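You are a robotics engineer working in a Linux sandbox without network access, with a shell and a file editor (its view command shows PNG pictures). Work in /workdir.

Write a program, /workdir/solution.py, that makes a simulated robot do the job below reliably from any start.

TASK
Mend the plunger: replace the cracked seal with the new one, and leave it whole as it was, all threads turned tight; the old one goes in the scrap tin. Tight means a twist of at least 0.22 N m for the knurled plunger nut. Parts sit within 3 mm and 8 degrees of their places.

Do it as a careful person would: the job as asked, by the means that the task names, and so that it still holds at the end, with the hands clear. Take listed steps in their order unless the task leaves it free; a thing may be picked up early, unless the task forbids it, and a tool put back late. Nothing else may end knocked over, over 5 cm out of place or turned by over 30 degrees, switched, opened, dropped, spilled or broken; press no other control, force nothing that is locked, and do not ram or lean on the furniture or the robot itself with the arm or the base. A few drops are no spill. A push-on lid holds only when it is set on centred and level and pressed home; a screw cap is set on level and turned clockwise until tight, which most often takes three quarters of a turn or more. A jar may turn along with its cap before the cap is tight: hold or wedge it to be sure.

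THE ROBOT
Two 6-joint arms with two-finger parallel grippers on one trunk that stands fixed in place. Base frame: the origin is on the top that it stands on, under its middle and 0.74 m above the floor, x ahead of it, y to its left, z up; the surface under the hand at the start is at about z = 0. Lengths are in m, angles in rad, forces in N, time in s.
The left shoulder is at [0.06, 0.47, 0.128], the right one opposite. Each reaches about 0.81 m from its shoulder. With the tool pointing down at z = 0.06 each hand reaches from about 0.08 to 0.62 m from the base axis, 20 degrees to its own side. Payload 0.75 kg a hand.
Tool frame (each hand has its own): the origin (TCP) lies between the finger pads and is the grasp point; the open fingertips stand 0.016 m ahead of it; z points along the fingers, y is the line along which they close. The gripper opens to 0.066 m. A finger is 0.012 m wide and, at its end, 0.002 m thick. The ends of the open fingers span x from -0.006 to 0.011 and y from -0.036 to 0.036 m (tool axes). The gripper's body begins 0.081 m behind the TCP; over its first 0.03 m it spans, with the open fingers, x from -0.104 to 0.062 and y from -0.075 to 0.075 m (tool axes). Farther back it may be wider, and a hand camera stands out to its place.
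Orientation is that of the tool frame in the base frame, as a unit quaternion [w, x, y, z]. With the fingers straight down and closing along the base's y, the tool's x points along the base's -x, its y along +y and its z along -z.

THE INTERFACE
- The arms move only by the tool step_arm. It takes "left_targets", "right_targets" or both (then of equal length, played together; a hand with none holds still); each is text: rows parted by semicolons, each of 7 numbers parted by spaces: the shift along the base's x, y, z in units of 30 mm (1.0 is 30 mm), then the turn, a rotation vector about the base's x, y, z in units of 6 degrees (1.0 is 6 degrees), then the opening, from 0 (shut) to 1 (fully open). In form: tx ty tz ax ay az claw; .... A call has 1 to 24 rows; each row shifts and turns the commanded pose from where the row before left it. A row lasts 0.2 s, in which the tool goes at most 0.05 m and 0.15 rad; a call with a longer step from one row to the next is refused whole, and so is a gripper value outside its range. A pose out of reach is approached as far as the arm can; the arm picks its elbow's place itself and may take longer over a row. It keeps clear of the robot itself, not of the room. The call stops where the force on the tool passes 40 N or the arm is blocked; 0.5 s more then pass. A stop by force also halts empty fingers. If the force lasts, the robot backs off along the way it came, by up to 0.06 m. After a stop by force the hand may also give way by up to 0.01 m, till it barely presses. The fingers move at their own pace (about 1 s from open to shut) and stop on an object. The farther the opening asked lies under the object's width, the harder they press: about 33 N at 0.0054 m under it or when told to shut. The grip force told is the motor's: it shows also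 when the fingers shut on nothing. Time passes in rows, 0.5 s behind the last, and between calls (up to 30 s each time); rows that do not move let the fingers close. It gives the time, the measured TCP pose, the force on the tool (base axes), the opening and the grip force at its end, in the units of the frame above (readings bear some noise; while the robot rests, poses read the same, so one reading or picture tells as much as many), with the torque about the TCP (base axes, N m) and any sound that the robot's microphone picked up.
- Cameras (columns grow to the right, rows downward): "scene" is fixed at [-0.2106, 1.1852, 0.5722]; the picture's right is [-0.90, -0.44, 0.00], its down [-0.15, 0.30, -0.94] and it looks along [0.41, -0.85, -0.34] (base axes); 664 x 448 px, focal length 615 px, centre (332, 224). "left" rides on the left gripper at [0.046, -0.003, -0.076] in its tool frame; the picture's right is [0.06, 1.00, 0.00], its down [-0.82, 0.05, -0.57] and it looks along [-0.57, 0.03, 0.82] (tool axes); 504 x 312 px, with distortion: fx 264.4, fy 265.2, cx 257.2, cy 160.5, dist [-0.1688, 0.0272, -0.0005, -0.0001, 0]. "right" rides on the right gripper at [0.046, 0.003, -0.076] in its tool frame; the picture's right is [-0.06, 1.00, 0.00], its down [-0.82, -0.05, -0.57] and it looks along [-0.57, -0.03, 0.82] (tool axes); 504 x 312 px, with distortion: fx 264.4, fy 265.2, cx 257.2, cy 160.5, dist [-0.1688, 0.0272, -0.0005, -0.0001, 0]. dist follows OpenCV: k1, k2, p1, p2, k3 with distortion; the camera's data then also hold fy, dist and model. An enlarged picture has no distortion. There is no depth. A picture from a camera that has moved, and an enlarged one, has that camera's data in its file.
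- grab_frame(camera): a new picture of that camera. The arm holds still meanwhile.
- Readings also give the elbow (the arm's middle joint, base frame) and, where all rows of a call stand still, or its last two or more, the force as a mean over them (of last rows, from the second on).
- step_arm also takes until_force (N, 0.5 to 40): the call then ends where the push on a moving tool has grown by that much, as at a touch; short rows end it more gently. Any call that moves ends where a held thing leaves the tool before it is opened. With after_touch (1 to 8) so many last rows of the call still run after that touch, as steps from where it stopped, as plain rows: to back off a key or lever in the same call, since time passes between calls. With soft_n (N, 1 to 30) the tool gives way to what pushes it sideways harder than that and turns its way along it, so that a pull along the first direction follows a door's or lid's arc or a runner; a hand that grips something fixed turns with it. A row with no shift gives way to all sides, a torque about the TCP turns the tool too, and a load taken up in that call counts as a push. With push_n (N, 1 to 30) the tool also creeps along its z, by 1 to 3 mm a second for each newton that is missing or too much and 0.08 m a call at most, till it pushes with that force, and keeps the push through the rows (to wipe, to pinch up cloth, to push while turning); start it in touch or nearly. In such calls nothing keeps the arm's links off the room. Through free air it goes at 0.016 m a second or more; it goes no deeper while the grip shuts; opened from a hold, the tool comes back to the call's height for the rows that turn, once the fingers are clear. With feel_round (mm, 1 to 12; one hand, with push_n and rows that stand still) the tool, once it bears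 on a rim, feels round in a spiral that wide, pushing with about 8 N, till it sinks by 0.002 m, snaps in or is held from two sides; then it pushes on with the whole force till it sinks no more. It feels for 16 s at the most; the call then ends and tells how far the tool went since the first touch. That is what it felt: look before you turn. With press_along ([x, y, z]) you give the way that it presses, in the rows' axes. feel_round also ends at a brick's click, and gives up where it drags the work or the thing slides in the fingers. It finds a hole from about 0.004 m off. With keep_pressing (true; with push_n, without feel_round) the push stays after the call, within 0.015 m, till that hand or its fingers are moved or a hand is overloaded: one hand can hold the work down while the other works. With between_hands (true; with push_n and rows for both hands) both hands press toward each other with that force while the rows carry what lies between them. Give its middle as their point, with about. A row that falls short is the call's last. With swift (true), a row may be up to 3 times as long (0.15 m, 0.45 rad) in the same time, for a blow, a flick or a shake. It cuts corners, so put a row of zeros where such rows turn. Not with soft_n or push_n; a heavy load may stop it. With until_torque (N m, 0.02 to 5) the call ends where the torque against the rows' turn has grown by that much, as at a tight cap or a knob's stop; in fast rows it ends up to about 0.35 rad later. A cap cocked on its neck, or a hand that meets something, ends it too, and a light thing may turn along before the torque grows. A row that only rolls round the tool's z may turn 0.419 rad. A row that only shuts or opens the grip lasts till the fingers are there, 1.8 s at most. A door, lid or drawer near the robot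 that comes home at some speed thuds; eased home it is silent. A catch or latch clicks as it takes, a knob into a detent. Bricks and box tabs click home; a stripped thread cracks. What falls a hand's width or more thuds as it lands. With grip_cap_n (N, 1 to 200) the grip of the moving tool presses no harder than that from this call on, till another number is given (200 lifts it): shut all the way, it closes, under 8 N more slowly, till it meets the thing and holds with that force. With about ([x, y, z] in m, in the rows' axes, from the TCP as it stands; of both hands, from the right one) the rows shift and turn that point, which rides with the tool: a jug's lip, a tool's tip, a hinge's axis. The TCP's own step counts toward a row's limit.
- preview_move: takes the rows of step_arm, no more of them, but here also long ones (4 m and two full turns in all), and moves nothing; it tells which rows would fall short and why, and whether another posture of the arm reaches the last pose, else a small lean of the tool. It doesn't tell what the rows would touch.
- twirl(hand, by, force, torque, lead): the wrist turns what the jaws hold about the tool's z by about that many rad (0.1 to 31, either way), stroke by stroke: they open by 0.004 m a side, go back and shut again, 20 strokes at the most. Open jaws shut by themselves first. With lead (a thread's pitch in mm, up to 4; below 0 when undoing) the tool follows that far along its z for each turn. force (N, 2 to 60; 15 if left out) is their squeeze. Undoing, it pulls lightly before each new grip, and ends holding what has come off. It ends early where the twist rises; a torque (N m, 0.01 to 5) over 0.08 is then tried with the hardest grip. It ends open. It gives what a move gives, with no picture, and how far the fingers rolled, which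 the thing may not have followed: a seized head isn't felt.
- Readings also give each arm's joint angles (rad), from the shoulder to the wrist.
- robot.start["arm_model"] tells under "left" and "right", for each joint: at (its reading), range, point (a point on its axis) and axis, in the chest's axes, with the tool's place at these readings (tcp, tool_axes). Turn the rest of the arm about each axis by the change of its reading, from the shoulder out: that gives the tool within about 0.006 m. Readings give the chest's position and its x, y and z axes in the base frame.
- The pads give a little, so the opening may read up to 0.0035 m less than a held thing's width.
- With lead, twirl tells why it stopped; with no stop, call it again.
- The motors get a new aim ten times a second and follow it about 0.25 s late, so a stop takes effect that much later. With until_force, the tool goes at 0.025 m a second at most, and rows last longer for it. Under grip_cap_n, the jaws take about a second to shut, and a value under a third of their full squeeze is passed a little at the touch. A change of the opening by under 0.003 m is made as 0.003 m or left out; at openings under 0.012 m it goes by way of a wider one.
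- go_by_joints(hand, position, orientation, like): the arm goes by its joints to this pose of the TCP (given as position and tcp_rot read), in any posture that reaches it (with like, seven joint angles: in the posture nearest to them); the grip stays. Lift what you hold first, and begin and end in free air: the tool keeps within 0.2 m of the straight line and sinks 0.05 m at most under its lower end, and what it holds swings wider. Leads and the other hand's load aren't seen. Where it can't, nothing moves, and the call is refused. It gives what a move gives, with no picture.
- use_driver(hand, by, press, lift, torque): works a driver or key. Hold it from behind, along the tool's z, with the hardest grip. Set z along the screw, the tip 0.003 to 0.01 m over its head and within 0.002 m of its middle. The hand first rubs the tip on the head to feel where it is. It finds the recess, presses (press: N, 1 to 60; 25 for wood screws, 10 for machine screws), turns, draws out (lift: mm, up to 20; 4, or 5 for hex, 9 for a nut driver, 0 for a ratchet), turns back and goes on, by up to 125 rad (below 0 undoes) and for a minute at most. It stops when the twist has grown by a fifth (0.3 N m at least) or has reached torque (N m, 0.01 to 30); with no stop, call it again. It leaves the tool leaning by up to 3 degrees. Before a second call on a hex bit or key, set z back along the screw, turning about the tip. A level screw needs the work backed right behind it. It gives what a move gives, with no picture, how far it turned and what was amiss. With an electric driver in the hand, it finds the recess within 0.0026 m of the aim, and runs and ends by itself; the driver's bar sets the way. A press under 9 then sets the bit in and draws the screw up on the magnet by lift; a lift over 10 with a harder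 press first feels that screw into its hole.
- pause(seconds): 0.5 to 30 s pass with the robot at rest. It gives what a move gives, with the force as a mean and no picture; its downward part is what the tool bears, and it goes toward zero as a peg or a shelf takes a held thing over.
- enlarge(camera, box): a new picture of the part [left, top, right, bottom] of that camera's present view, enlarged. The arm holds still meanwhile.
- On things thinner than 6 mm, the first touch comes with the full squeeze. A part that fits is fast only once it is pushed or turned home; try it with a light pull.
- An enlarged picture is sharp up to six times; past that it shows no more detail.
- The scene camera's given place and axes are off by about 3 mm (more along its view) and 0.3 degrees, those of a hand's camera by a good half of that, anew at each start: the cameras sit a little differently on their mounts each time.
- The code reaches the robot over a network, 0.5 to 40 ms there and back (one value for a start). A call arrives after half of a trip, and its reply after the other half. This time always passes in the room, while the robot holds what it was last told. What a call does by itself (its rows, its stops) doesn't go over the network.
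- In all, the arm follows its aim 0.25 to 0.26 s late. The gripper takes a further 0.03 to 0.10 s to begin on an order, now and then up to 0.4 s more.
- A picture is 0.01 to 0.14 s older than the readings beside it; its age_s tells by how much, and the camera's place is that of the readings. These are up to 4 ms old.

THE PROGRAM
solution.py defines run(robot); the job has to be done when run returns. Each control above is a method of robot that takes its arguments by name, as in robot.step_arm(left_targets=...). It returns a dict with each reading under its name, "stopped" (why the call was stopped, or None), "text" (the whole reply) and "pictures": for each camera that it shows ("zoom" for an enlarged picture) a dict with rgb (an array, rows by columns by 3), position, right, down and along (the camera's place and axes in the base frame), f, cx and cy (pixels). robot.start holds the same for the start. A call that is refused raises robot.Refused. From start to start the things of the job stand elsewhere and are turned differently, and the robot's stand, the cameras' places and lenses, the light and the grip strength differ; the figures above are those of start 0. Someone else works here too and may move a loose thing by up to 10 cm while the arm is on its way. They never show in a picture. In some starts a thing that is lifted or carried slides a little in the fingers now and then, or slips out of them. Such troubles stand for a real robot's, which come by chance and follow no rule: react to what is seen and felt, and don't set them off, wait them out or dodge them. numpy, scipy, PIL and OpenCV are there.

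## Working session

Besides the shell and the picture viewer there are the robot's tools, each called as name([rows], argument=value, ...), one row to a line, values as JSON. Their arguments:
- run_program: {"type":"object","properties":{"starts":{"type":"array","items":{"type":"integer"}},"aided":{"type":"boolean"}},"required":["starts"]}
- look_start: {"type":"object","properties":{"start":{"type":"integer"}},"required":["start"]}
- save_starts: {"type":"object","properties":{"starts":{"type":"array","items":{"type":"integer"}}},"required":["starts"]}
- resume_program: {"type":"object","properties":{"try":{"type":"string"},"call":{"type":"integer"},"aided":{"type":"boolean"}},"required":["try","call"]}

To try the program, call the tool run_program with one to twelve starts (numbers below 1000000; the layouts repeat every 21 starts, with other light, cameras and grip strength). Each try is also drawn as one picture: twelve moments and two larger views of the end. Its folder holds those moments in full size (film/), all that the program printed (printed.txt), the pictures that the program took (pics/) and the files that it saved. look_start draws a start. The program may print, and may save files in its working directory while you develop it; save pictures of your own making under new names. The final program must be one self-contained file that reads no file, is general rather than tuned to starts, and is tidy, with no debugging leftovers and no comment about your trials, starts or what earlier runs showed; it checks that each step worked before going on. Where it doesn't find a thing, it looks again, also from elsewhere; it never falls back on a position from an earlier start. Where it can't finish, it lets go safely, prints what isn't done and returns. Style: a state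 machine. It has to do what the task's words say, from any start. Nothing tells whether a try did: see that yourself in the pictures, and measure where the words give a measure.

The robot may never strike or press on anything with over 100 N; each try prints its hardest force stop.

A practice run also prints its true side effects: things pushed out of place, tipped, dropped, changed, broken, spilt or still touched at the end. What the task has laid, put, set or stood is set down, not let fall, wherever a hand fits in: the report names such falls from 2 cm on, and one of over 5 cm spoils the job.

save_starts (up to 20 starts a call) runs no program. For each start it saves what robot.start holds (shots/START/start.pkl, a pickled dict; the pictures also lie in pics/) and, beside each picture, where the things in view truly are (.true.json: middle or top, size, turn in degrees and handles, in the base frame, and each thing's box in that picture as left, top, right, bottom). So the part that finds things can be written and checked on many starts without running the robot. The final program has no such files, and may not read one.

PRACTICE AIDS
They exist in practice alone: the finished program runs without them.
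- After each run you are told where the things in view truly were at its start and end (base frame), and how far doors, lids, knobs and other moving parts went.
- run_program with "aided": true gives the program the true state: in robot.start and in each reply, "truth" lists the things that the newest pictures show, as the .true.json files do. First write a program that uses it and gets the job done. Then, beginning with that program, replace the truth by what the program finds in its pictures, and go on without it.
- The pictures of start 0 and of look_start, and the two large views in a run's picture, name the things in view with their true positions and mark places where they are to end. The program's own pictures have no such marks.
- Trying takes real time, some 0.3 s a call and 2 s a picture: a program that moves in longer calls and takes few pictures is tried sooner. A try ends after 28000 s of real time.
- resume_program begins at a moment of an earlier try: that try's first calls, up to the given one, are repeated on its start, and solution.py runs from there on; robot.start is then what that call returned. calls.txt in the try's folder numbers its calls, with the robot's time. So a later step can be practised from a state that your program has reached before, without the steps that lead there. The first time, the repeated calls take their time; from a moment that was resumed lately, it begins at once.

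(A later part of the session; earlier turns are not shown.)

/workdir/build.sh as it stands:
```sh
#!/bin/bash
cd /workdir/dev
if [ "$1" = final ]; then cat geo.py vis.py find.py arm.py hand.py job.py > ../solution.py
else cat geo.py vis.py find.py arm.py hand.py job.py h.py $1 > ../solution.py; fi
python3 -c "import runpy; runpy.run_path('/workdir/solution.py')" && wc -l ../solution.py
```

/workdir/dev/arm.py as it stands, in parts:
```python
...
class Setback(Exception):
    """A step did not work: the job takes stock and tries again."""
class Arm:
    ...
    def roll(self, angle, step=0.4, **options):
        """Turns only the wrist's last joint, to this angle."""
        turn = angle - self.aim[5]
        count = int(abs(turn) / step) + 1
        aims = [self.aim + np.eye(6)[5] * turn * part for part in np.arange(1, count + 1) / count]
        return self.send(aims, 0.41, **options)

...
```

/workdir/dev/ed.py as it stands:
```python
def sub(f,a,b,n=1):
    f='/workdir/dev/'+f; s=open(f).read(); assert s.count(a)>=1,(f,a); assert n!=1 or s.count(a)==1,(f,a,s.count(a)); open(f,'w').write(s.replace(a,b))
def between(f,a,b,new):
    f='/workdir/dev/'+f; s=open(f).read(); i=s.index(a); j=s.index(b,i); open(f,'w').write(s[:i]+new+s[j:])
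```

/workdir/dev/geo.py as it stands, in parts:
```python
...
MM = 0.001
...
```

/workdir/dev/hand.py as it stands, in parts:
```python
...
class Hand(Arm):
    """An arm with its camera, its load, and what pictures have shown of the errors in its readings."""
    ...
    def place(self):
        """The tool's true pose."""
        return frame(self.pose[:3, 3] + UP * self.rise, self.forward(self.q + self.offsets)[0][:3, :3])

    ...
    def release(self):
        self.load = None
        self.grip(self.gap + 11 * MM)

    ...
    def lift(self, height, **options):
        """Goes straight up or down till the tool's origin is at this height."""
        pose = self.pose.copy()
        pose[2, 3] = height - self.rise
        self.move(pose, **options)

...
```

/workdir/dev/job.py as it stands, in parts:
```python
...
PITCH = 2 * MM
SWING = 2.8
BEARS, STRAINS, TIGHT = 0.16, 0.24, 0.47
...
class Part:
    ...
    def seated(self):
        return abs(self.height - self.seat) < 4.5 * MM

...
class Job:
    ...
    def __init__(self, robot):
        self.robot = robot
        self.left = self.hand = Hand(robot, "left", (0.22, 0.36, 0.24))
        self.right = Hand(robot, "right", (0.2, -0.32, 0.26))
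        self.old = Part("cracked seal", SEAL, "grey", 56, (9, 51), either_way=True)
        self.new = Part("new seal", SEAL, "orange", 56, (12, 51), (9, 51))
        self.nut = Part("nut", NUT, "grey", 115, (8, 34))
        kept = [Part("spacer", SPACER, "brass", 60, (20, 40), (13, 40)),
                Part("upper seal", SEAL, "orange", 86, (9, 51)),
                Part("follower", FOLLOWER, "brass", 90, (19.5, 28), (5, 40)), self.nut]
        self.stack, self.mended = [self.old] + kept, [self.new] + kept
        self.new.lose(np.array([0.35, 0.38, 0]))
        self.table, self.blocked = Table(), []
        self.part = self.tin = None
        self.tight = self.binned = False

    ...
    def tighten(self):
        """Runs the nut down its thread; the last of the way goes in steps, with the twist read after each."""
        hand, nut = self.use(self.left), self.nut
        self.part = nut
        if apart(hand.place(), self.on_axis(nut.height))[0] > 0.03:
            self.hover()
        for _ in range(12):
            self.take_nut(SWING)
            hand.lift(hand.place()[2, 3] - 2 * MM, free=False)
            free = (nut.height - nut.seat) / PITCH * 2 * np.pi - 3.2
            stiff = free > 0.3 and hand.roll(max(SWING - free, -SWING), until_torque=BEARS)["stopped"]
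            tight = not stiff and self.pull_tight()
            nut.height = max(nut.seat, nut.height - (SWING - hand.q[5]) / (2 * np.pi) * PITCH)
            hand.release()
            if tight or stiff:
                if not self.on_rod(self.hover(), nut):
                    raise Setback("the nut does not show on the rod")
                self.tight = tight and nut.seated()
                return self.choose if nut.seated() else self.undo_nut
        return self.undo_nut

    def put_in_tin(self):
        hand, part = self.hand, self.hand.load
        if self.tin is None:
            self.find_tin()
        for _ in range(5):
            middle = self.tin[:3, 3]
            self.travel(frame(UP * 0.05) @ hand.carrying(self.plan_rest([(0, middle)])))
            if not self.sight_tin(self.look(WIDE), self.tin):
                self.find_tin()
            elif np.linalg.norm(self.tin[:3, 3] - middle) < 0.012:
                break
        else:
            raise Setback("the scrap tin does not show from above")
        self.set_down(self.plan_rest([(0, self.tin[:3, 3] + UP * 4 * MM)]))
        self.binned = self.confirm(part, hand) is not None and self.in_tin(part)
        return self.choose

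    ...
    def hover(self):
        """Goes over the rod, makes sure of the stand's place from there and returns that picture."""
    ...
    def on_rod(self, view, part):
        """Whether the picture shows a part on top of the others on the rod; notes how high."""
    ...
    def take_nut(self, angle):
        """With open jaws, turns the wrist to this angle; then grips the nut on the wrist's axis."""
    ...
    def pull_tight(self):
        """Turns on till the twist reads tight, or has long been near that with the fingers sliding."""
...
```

View /workdir/runs/022_start120/film.png

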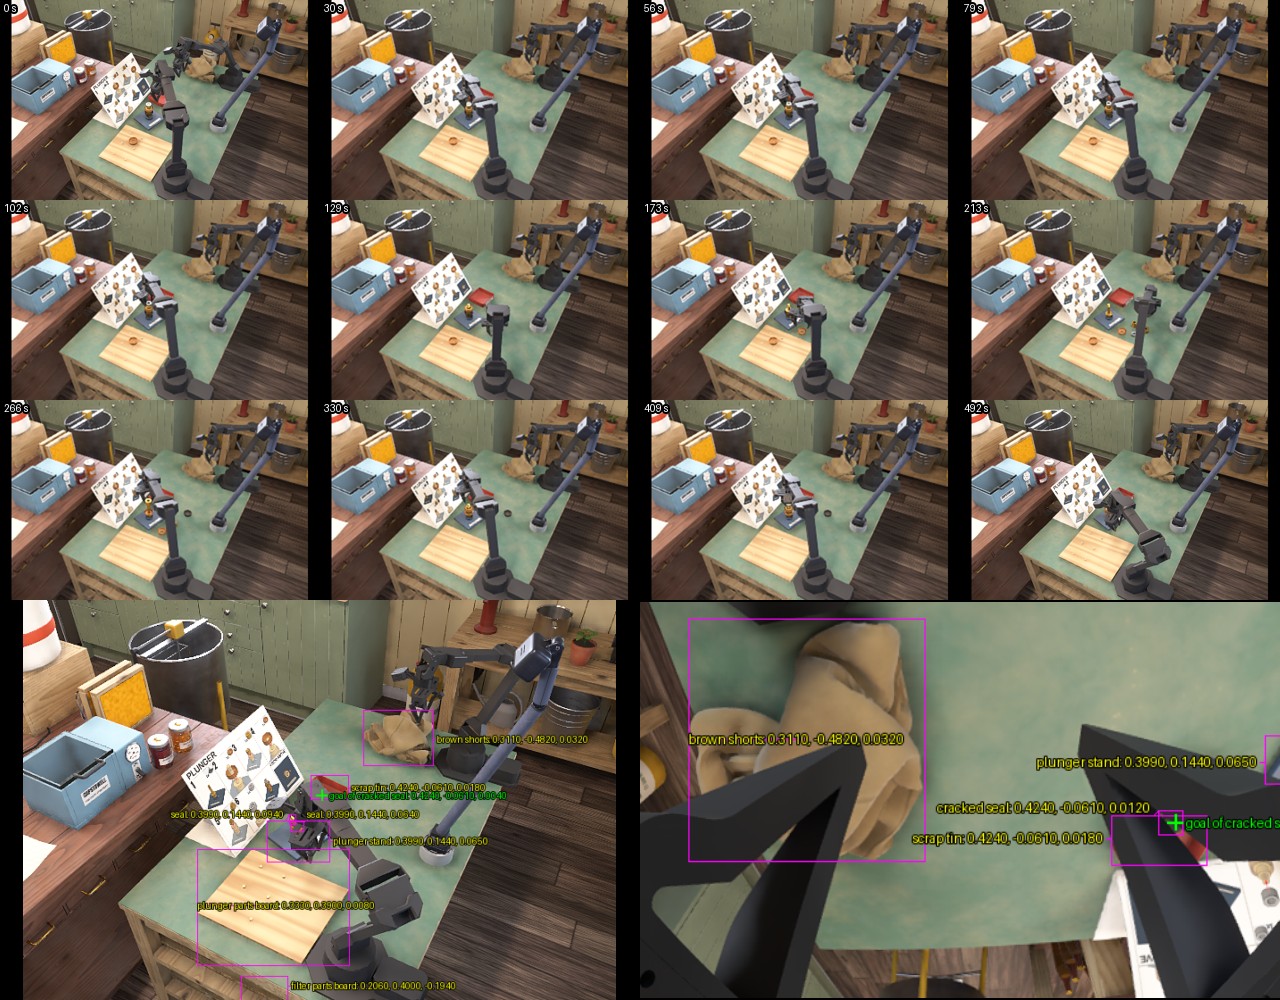

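```bash
cd /workdir; n=$(grep -n "TIGHTEN" runs/022_start111/out.txt | head -1 | cut -d: -f1); sed -n "$((n-6)),\$p" runs/022_start111/out.txt | grep -v "settle\|hold True" | cut -c1-150 | head -150
```

```text
[282 350s]    roll -2.79 T 0.04 [429.3 157.9 146.9]
[284 352s]    sight True s0.65/350 [430.6 158.1] rise 0.5 [-0.1 -1.3 -0. ] foot [ -1.    0.4 126.9] 
[284 352s]    start_nut True [ -1.    0.4 126.9]
[284 352s]    release nut [429.1 158.6 126.4] t3/164 lead [ -2.8  24.1  27.   12.6 -15.9  -0. ]
[285 353s] TIGHTEN nut
[288 357s]    sight True s0.67/411 [429.9 156.9] rise 0.0 [-0.  -1.9 -0.1] 
[288 357s]    on_rod nut True [ -0.9   1.3 126.6] s0.93/157
[295 363s]    take nut [ 0.1  0.  13.7] p-0 0.0321 33.2
[297 368s]    roll -2.78 T 0.07 [429.1 158.6 138.6]
[298 368s]    roll -2.79 T -0.07 [429.1 158.6 138.6]
[298 368s]    pull_tight False
[298 368s]    release nut [429.2 158.6 124.8] t1/-179 lead [ -2.8 -11.4  -2.5   3.    5.3   8.5]
[302 374s]    sight True s0.74/394 [429.6 156.7] rise 0.3 [ 0.1 -2.  -0.1] 
[302 374s]    on_rod nut True [ -0.9   1.3 124.9] s0.88/147
[306 378s]    take nut [ 2.7  0.  12.5] p-0 0.033 32.7
[308 383s]    roll -2.8 T 0.1 [427.5 159.2 135.2]
[309 384s]    roll -2.8 T 0.01 [427.5 159.2 135.1]
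[309 384s]    pull_tight False
[309 384s]    release nut [429.9 158.3 122.4] t0/-140 lead [-4.2 13.3  2.4  6.  -0.7  3.5]
[313 389s]    sight True s0.72/386 [429.8 156.8] rise -0.0 [ 0.  -2.  -0.1] 
[313 389s]    on_rod nut True [ -1.    1.3 123. ] s0.86/147
[316 392s]    take nut [ 2.   0.  13.6] p0 0.0328 32.7
[318 397s]    roll -2.79 T 0.03 [420.9 156.8 135.9]
[319 398s]    roll -2.79 T 0.02 [420.9 156.9 135.9]
[319 398s]    pull_tight False
[319 398s]    release nut [422.7 156.2 122.1] t0/-52 lead [-13.2 -13.5   1.3  -3.  -17.7   6.5]
[323 403s]    sight True s0.72/373 [424.4 154.9] rise 1.5 [-0.3 -2.5 -0. ] 
[323 403s]    on_rod nut True [ -1.3   1.  122.8] s0.84/146
[325 405s]    take nut [-0.   0.  13.3] p1 0.033 33.6
[327 409s]    roll -2.79 T 0.07 [423.6 156.4 134. ]
[328 410s]    roll -2.8 T -0.02 [423.6 156.4 133.9]
[328 410s]    pull_tight False
[328 410s]    release nut [423.7 156.3 120.5] t0/42 lead [-0.1 17.2  6.2  7.  -5.6  8.5]
[332 415s]    sight True s0.71/382 [424.2 154.6] rise 1.9 [-0.1 -2.4 -0. ] 
[332 415s]    on_rod nut True [ -1.4   1.2 121.2] s0.83/147
[337 419s]    take nut [-1.5  0.  12.9] p0 0.033 32.9
[339 423s]    roll -2.79 T 0.06 [425.6 155.5 133.2]
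[340 424s]    roll -2.79 T 0.01 [425.6 155.5 133.2]
[340 424s]    pull_tight False
[340 424s]    release nut [424.4 156.  120.2] t1/148 lead [  1.3 -11.9   2.2   1.    7.4   3.8]
[344 429s]    sight True s0.73/394 [424.1 154.5] rise 1.6 [-0.1 -2.5 -0. ] 
[344 429s]    on_rod nut True [ -1.3   1.5 119.1] s0.88/147
[347 432s]    take nut [ 0.5  0.  13.2] p-0 0.0328 32.7
[349 436s]   !! ['stopped in row 14 (left hand): the torque grew by the amount asked; the commanded pose is now the measured one']
[349 436s]    roll -2.65 T -0.16 [425.5 156.2 129.7]
[349 436s]    release nut [425.9 156.1 116.3] t1/-166 lead [-2.  13.9 21.2 -0.8 -5.9 -0.7]
[354 442s]    sight True s0.84/420 [425.2 154.8] rise 0.3 [ 0.2 -2.1 -0.1] 
[354 442s]    on_rod nut True [ -1.1   0.8 115.3] s0.86/147
[354 442s] TIGHTEN nut
[356 443s]    sight True s0.85/408 [424.9 155.4] rise -0.2 [ 0.3 -2.  -0.1] 
[359 446s]    sight True s0.77/425 [424.7 154.6] rise 0.8 [ 0.1 -2.  -0. ] 
[359 446s]    on_rod nut True [ -1.1   1.2 116.6] s0.86/147
[368 453s]    take nut [-1.3  0.  16.6] p1 0.0326 33.3
[370 455s]   !! ['stopped in row 3 (left hand): the torque grew by the amount asked; the commanded pose is now the measured one']
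[370 455s]    roll 2.62 T -0.51 [425.8 151.  133.7]
[370 455s]    release nut [425.6 151.9 116.9] t1/155 lead [-1.8 22.7 -7.6 11.2 20.1  8.1]
[375 460s]    sight True s0.82/412 [424.7 159.7] rise 1.5 [-0.2 -1.6 -0.1] 
[375 460s]    on_rod nut True [ -1.2   0.4 117. ] s0.92/146
[375 460s] TIGHTEN nut
[377 461s]    sight True s0.85/394 [424.1 160. ] rise 1.4 [-0.1 -1.7 -0.1] 
[380 464s]    sight True s0.77/421 [424.  158.7] rise 0.8 [-0.1 -2.  -0.1] 
[380 464s]    on_rod nut True [ -1.3   0.9 116.7] s0.88/147
[384 468s]    take nut [-0.7  0.  14.7] p0 0.0326 32.9
[386 470s]   !! ['stopped in row 3 (left hand): the torque grew by the amount asked; the commanded pose is now the measured one']
[386 470s]    roll 2.67 T -0.5 [425.  154.6 131.4]
[386 470s]    release nut [424.9 155.1 116.4] t2/155 lead [-3.8 15.5 15.2 -1.2 12.7 52.8]
[391 475s]    sight True s0.85/412 [424.5 159.6] rise 1.6 [-0.1 -1.8 -0.1] 
[391 475s]    on_rod nut True [ -1.2   0.7 116.7] s0.86/147
[391 475s] TIGHTEN nut
[393 475s]    sight True s0.85/405 [424.4 159.5] rise 1.7 [-0.  -1.7 -0.1] 
[396 479s]    sight True s0.79/433 [424.1 158.5] rise 0.6 [-0.1 -2.2 -0. ] 
[396 479s]    on_rod nut True [ -1.3   1.1 116.7] s0.91/148
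[399 482s]    take nut [ 1.1  0.  14.4] p-0 0.0328 33.0
[401 483s]   !! ['stopped in row 3 (left hand): the torque grew by the amount asked; the commanded pose is now the measured one']
[401 483s]    roll 2.68 T -0.5 [424.5 157.4 131.3]
[401 483s]    release nut [425.  156.3 116.7] t1/136 lead [-3.2 10.3 -5.7 -7.2 20.4 43.1]
[406 488s]    sight True s0.85/413 [424.1 162.4] rise 1.6 [-0.1 -1.6 -0. ] 
[406 488s]    on_rod nut True [ -1.2   0.5 117. ] s0.89/146
[406 488s] TIGHTEN nut
[408 489s]    sight True s0.83/401 [423.5 162.1] rise 1.6 [-0.1 -1.7 -0. ] 
[411 492s]    sight True s0.80/432 [423.3 161.2] rise 0.8 [ 0.  -2.  -0.1] 
[411 492s]    on_rod nut True [ -1.2   1.  116.7] s0.86/148
[418 498s]    take nut [ 1.   0.  12.5] p-1 0.0323 32.9
[420 499s]   !! ['stopped in row 2 (left hand): the torque grew by the amount asked; the commanded pose is now the measured one']
[420 499s]    roll 2.7 T -0.54 [424.3 158.6 129.2]
[420 499s]    release nut [424.8 157.7 116.5] t2/145 lead [-5.1  3.  13.7  1.8 17.2 41.1]
[425 504s]    sight True s0.83/412 [423.2 164.8] rise 1.9 [-0.1 -1.7 -0. ] 
[425 504s]    on_rod nut True [ -1.3   0.6 117. ] s0.89/147
[425 504s] TIGHTEN nut
[427 505s]    sight True s0.85/402 [422.8 165.1] rise 1.4 [-0.  -1.6 -0.1] 
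[430 508s]    sight True s0.80/430 [422.9 163.9] rise 0.8 [-0.1 -2.  -0.1] 
[430 508s]    on_rod nut True [ -1.3   1.  116.6] s0.87/148
[439 516s]    take nut [ 0.2 -0.  17. ] p0 0.0323 32.7
[441 518s]   !! ['stopped in row 2 (left hand): the torque grew by the amount asked; the commanded pose is now the measured one']
[441 518s]    roll 2.71 T -0.25 [424.8 161.1 134.2]
[441 518s]    release nut [425.1 160.7 116.9] t2/141 lead [-3.6 13.7  7.7 -2.2 14.7 41.6]
[446 523s]    sight True s0.80/429 [422.7 168.8] rise 1.4 [-0.3 -1.7 -0. ] 
[446 523s]    on_rod nut True [ -1.2   0.4 117.1] s0.92/146
[446 523s] TIGHTEN nut
[448 524s]    sight True s0.85/399 [422.6 169.3] rise 1.4 [ 0.  -1.7 -0.1] 
[451 527s]    sight True s0.84/434 [422.  168.1] rise 1.0 [ 0.  -1.9 -0.1] 
[451 527s]    on_rod nut True [ -1.3   0.9 116.5] s0.88/147
[459 534s]    take nut [ 1.5  0.  13.4] p-1 0.0321 33.2
[461 535s]   !! ['stopped in row 2 (left hand): the torque grew by the amount asked; the commanded pose is now the measured one']
[461 535s]    roll 2.77 T -0.29 [420.7 169.5 129.7]
[461 535s]    release nut [421.3 168.4 116.3] t0/67 lead [ -0.  -14.4  33.5  -4.  -19.   12.5]
[466 540s]    sight True s0.88/436 [422.  168.6] rise 1.2 [ 0.  -1.6 -0.1] 
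[466 540s]    on_rod nut True [ -0.9   0.9 116.9] s0.86/146
[466 540s] TIGHTEN nut
[468 541s]    sight True s0.85/406 [422.5 168.9] rise 2.1 [-0.1 -1.8 -0. ] 
[471 544s]    sight True s0.76/420 [422.3 167.6] rise 0.2 [ 0.  -2.2 -0.1] 
[471 544s]    on_rod nut True [ -1.3   1.3 116.4] s0.86/148
[480 552s]    take nut [ 0.7  0.  16. ] p1 0.0321 33.3
[482 553s]   !! ['stopped in row 2 (left hand): the torque grew by the amount asked; the commanded pose is now the measured one']
[482 553s]    roll 2.72 T -0.41 [423.3 166.4 132.1]
[482 553s]    release nut [423.8 165.6 116. ] t1/131 lead [ 1.6 11.4  1.4 -1.1  4.4 26.9]
[487 559s]    sight True s0.82/417 [422.2 171.6] rise 1.6 [-0.1 -1.8 -0. ] 
[487 559s]    on_rod nut True [ -1.2   0.5 116.9] s0.88/146
[487 559s] TIGHTEN nut
[489 560s]    sight True s0.86/406 [421.9 171.8] rise 1.4 [-0.1 -1.5 -0. ] 
[492 563s]    sight True s0.82/434 [421.8 170.4] rise 0.5 [-0.1 -2.2 -0. ] 
[492 563s]    on_rod nut True [ -1.4   1.1 116.5] s0.87/147
[501 570s]    take nut [ 1.3  0.  12.6] p-0 0.0321 33.2
[503 572s]   !! ['stopped in row 2 (left hand): the torque grew by the amount asked; the commanded pose is now the measured one']
[503 572s]    roll 2.73 T -0.51 [423.3 167.6 129.1]
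[503 572s]    release nut [423.9 166.4 116.3] t2/111 lead [ 1.2  1.4  8.5 -2.2 16.7 37.1]
[508 577s]    sight True s0.86/419 [421.2 172.7] rise 0.1 [ 0.1 -2.  -0.1] 
[508 577s]    on_rod nut True [ -1.1   0.7 115.4] s0.87/146
[508 577s] TIGHTEN nut
[510 578s]    sight True s0.84/419 [421.2 172.7] rise -0.1 [ 0.3 -1.8 -0.1] 
[513 580s]    sight True s0.84/443 [420.9 171.8] rise 0.4 [ 0.2 -2.1 -0.1] 
[513 580s]    on_rod nut True [ -1.1   1.2 116.1] s0.90/147
[519 586s]    take nut [-0.1  0.  15.1] p0 0.0321 33.0
[521 588s]   !! ['stopped in row 1 (left hand): the torque grew by the amount asked; the commanded pose is now the measured one']
[521 588s]    roll 2.71 T -0.46 [422.1 170.5 131.4]
[521 588s]    release nut [422.2 170.4 116.2] t1/126 lead [-1.  -9.1 27.5  3.4 -9.1  8.1]
[526 593s]    sight True s0.84/410 [420.6 174.6] rise 0.3 [ 0.3 -2.  -0.1] 
[526 593s]    on_rod nut True [ -1.    0.9 115.3] s0.92/146
[526 593s] TIGHTEN nut
[528 594s]    sight True s0.84/423 [420.7 174.7] rise -0.3 [ 0.3 -1.8 -0.1] 
[531 597s]    sight True s0.83/444 [420.8 173.8] rise 0.3 [ 0.2 -2.1 -0. ] 
[531 597s]    on_rod nut True [ -1.1   1.2 116.2] s0.89/148
[533 599s]    take nut [ 0.3  0.  12.3] p1 0.0321 32.7
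[535 601s]   !! ['stopped in row 2 (left hand): the torque grew by the amount asked; the commanded pose is now the measured one']
[535 601s]    roll 2.79 T -0.26 [420.2 174.5 128.2]
[535 601s]    release nut [420.5 174.1 115.7] t1/157 lead [-4.1 12.7 -1.1  0.6 14.8 39.1]
[540 605s]    sight True s0.86/435 [420.8 174.4] rise -0.2 [ 0.2 -1.9 -0. ] 
[540 605s]    on_rod nut True [ -1.1   0.9 115.4] s0.89/146
[540 605s] TIGHTEN nut
[542 606s]    sight True s0.83/417 [420.8 174.6] rise -0.3 [ 0.3 -2.  -0.1] 
```

```bash
cd /workdir/dev; python3 - <<'E'
from ed import *
between('job.py','''        for _ in range(12):
            self.take_nut(SWING)
''','''    def put_in_tin(self):''','''        runs_free = True
        for _ in range(12):
            self.take_nut(SWING)
            hand.lift(hand.place()[2, 3] - 2 * MM, free=False)
            free = (nut.height - nut.seat - 3 * MM) / PITCH * 2 * np.pi * runs_free
            stiff = free > 0.3 and hand.roll(max(SWING - free, -SWING), until_torque=BEARS)["stopped"]
            tight = not stiff and self.pull_tight()
            nut.height = max(nut.seat, nut.height - (SWING - hand.q[5]) / (2 * np.pi) * PITCH)
            hand.release()
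            if tight or stiff:
                if not self.on_rod(self.hover(), nut):
                    raise Setback("the nut does not show on the rod")
                if not nut.seated():
                    break
                if tight:
                    self.tight = True
                    return self.choose
                runs_free = False
        return self.undo_nut

''')
sub('job.py','Hand(robot, "left", (0.22, 0.36, 0.24))','Hand(robot, "left", (0.34, 0.46, 0.24))')
E
cat ed.py; grep -n "def tighten" -A34 job.py; cd ..; for d in runs/022_*; do echo $d $(grep -c "torque grew" $d/out.txt) $(grep -B14 "pull_tight True" $d/out.txt | grep roll | sed 's/.*roll \(\S*\) T \(\S*\).*/\2/' | tr '\n' ' '); done
```

```text
def sub(f,a,b,n=1):
    f='/workdir/dev/'+f; s=open(f).read(); assert s.count(a)>=1,(f,a); assert n!=1 or s.count(a)==1,(f,a,s.count(a)); open(f,'w').write(s.replace(a,b))
def between(f,a,b,new):
    f='/workdir/dev/'+f; s=open(f).read(); i=s.index(a); j=s.index(b,i); open(f,'w').write(s[:i]+new+s[j:])
229:    def tighten(self):
230-        """Runs the nut down its thread; the last of the way goes in steps, with the twist read after each."""
231-        hand, nut = self.use(self.left), self.nut
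232-        self.part = nut
233-        if apart(hand.place(), self.on_axis(nut.height))[0] > 0.03:
234-            self.hover()
235-        runs_free = True
236-        for _ in range(12):
237-            self.take_nut(SWING)
238-            hand.lift(hand.place()[2, 3] - 2 * MM, free=False)
239-            free = (nut.height - nut.seat - 3 * MM) / PITCH * 2 * np.pi * runs_free
240-            stiff = free > 0.3 and hand.roll(max(SWING - free, -SWING), until_torque=BEARS)["stopped"]
241-            tight = not stiff and self.pull_tight()
242-            nut.height = max(nut.seat, nut.height - (SWING - hand.q[5]) / (2 * np.pi) * PITCH)
243-            hand.release()
244-            if tight or stiff:
245-                if not self.on_rod(self.hover(), nut):
246-                    raise Setback("the nut does not show on the rod")
247-                if not nut.seated():
248-                    break
249-                if tight:
250-                    self.tight = True
251-                    return self.choose
252-                runs_free = False
253-        return self.undo_nut
254-
255-    def put_in_tin(self):
256-        hand, part = self.hand, self.hand.load
257-        if self.tin is None:
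258-            self.find_tin()
259-        for _ in range(5):
260-            middle = self.tin[:3, 3]
261-            self.travel(frame(UP * 0.05) @ hand.carrying(self.plan_rest([(0, middle)])))
262-            if not self.sight_tin(self.look(WIDE), self.tin):
263-                self.find_tin()
runs/022_start105 0 0.08 0.09 0.08 0.09 0.05 0.05 0.12 0.27 0.29 0.35 0.39 0.46 0.47 0.14
runs/022_start107 0 0.09 0.06 0.05 0.12 0.25 0.28 0.33 0.4 0.38 0.45 0.45 -0.06
runs/022_start109 0 0.06 0.06 0.05 0.07 0.12 0.12 0.16 0.2 0.28 0.4 0.39 0.46 0.54 0.15
runs/022_start111 11 0.44 0.17 0.24 0.14 0.44 0.41 0.27 0.39 -0.04 0.26 0.22 0.0 0.48 -0.16
runs/022_start113 0 0.05 0.07 0.02 0.03 0.13 0.23 0.24 0.32 0.35 0.37 0.42 0.43 0.51 -0.01
runs/022_start114 0 0.11 0.03 0.1 0.08 0.1 0.06 0.13 0.2 0.27 0.29 0.35 0.33 0.47 0.06
runs/022_start116 0 0.08 0.04 0.1 0.19 0.18 0.2 0.26 0.15 0.32 0.41 0.46 0.42 0.53 -0.06
runs/022_start118 0 0.04 0.08 0.06 0.05 0.08 0.12 0.19 0.2 0.25 0.26 0.37 0.4 0.49 -0.02
runs/022_start120 0 0.06 0.11 0.08 0.11 0.04 0.11 0.1 0.3 0.34 0.38 0.4 0.4 0.43 0.09
runs/022_start122 0 0.06 0.05 0.02 0.05 0.05 0.03 0.03 0.05 0.19 0.33 0.39 0.42 0.47 -0.09
runs/022_start124 0 0.02 0.06 0.04 0.06 0.05 0.11 0.2 0.28 0.25 0.35 0.42 0.49 0.0
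runs/022_start125 0 0.06 0.05 0.04 0.11 0.02 0.07 0.13 0.26 0.36 0.33 0.41 0.46 0.49 -0.04
```

```bash
cd /workdir; ./build.sh final; cp solution.py keep/sol_023_final.py; ./build.sh
```

```text
1737 ../solution.py
1879 ../solution.py
```

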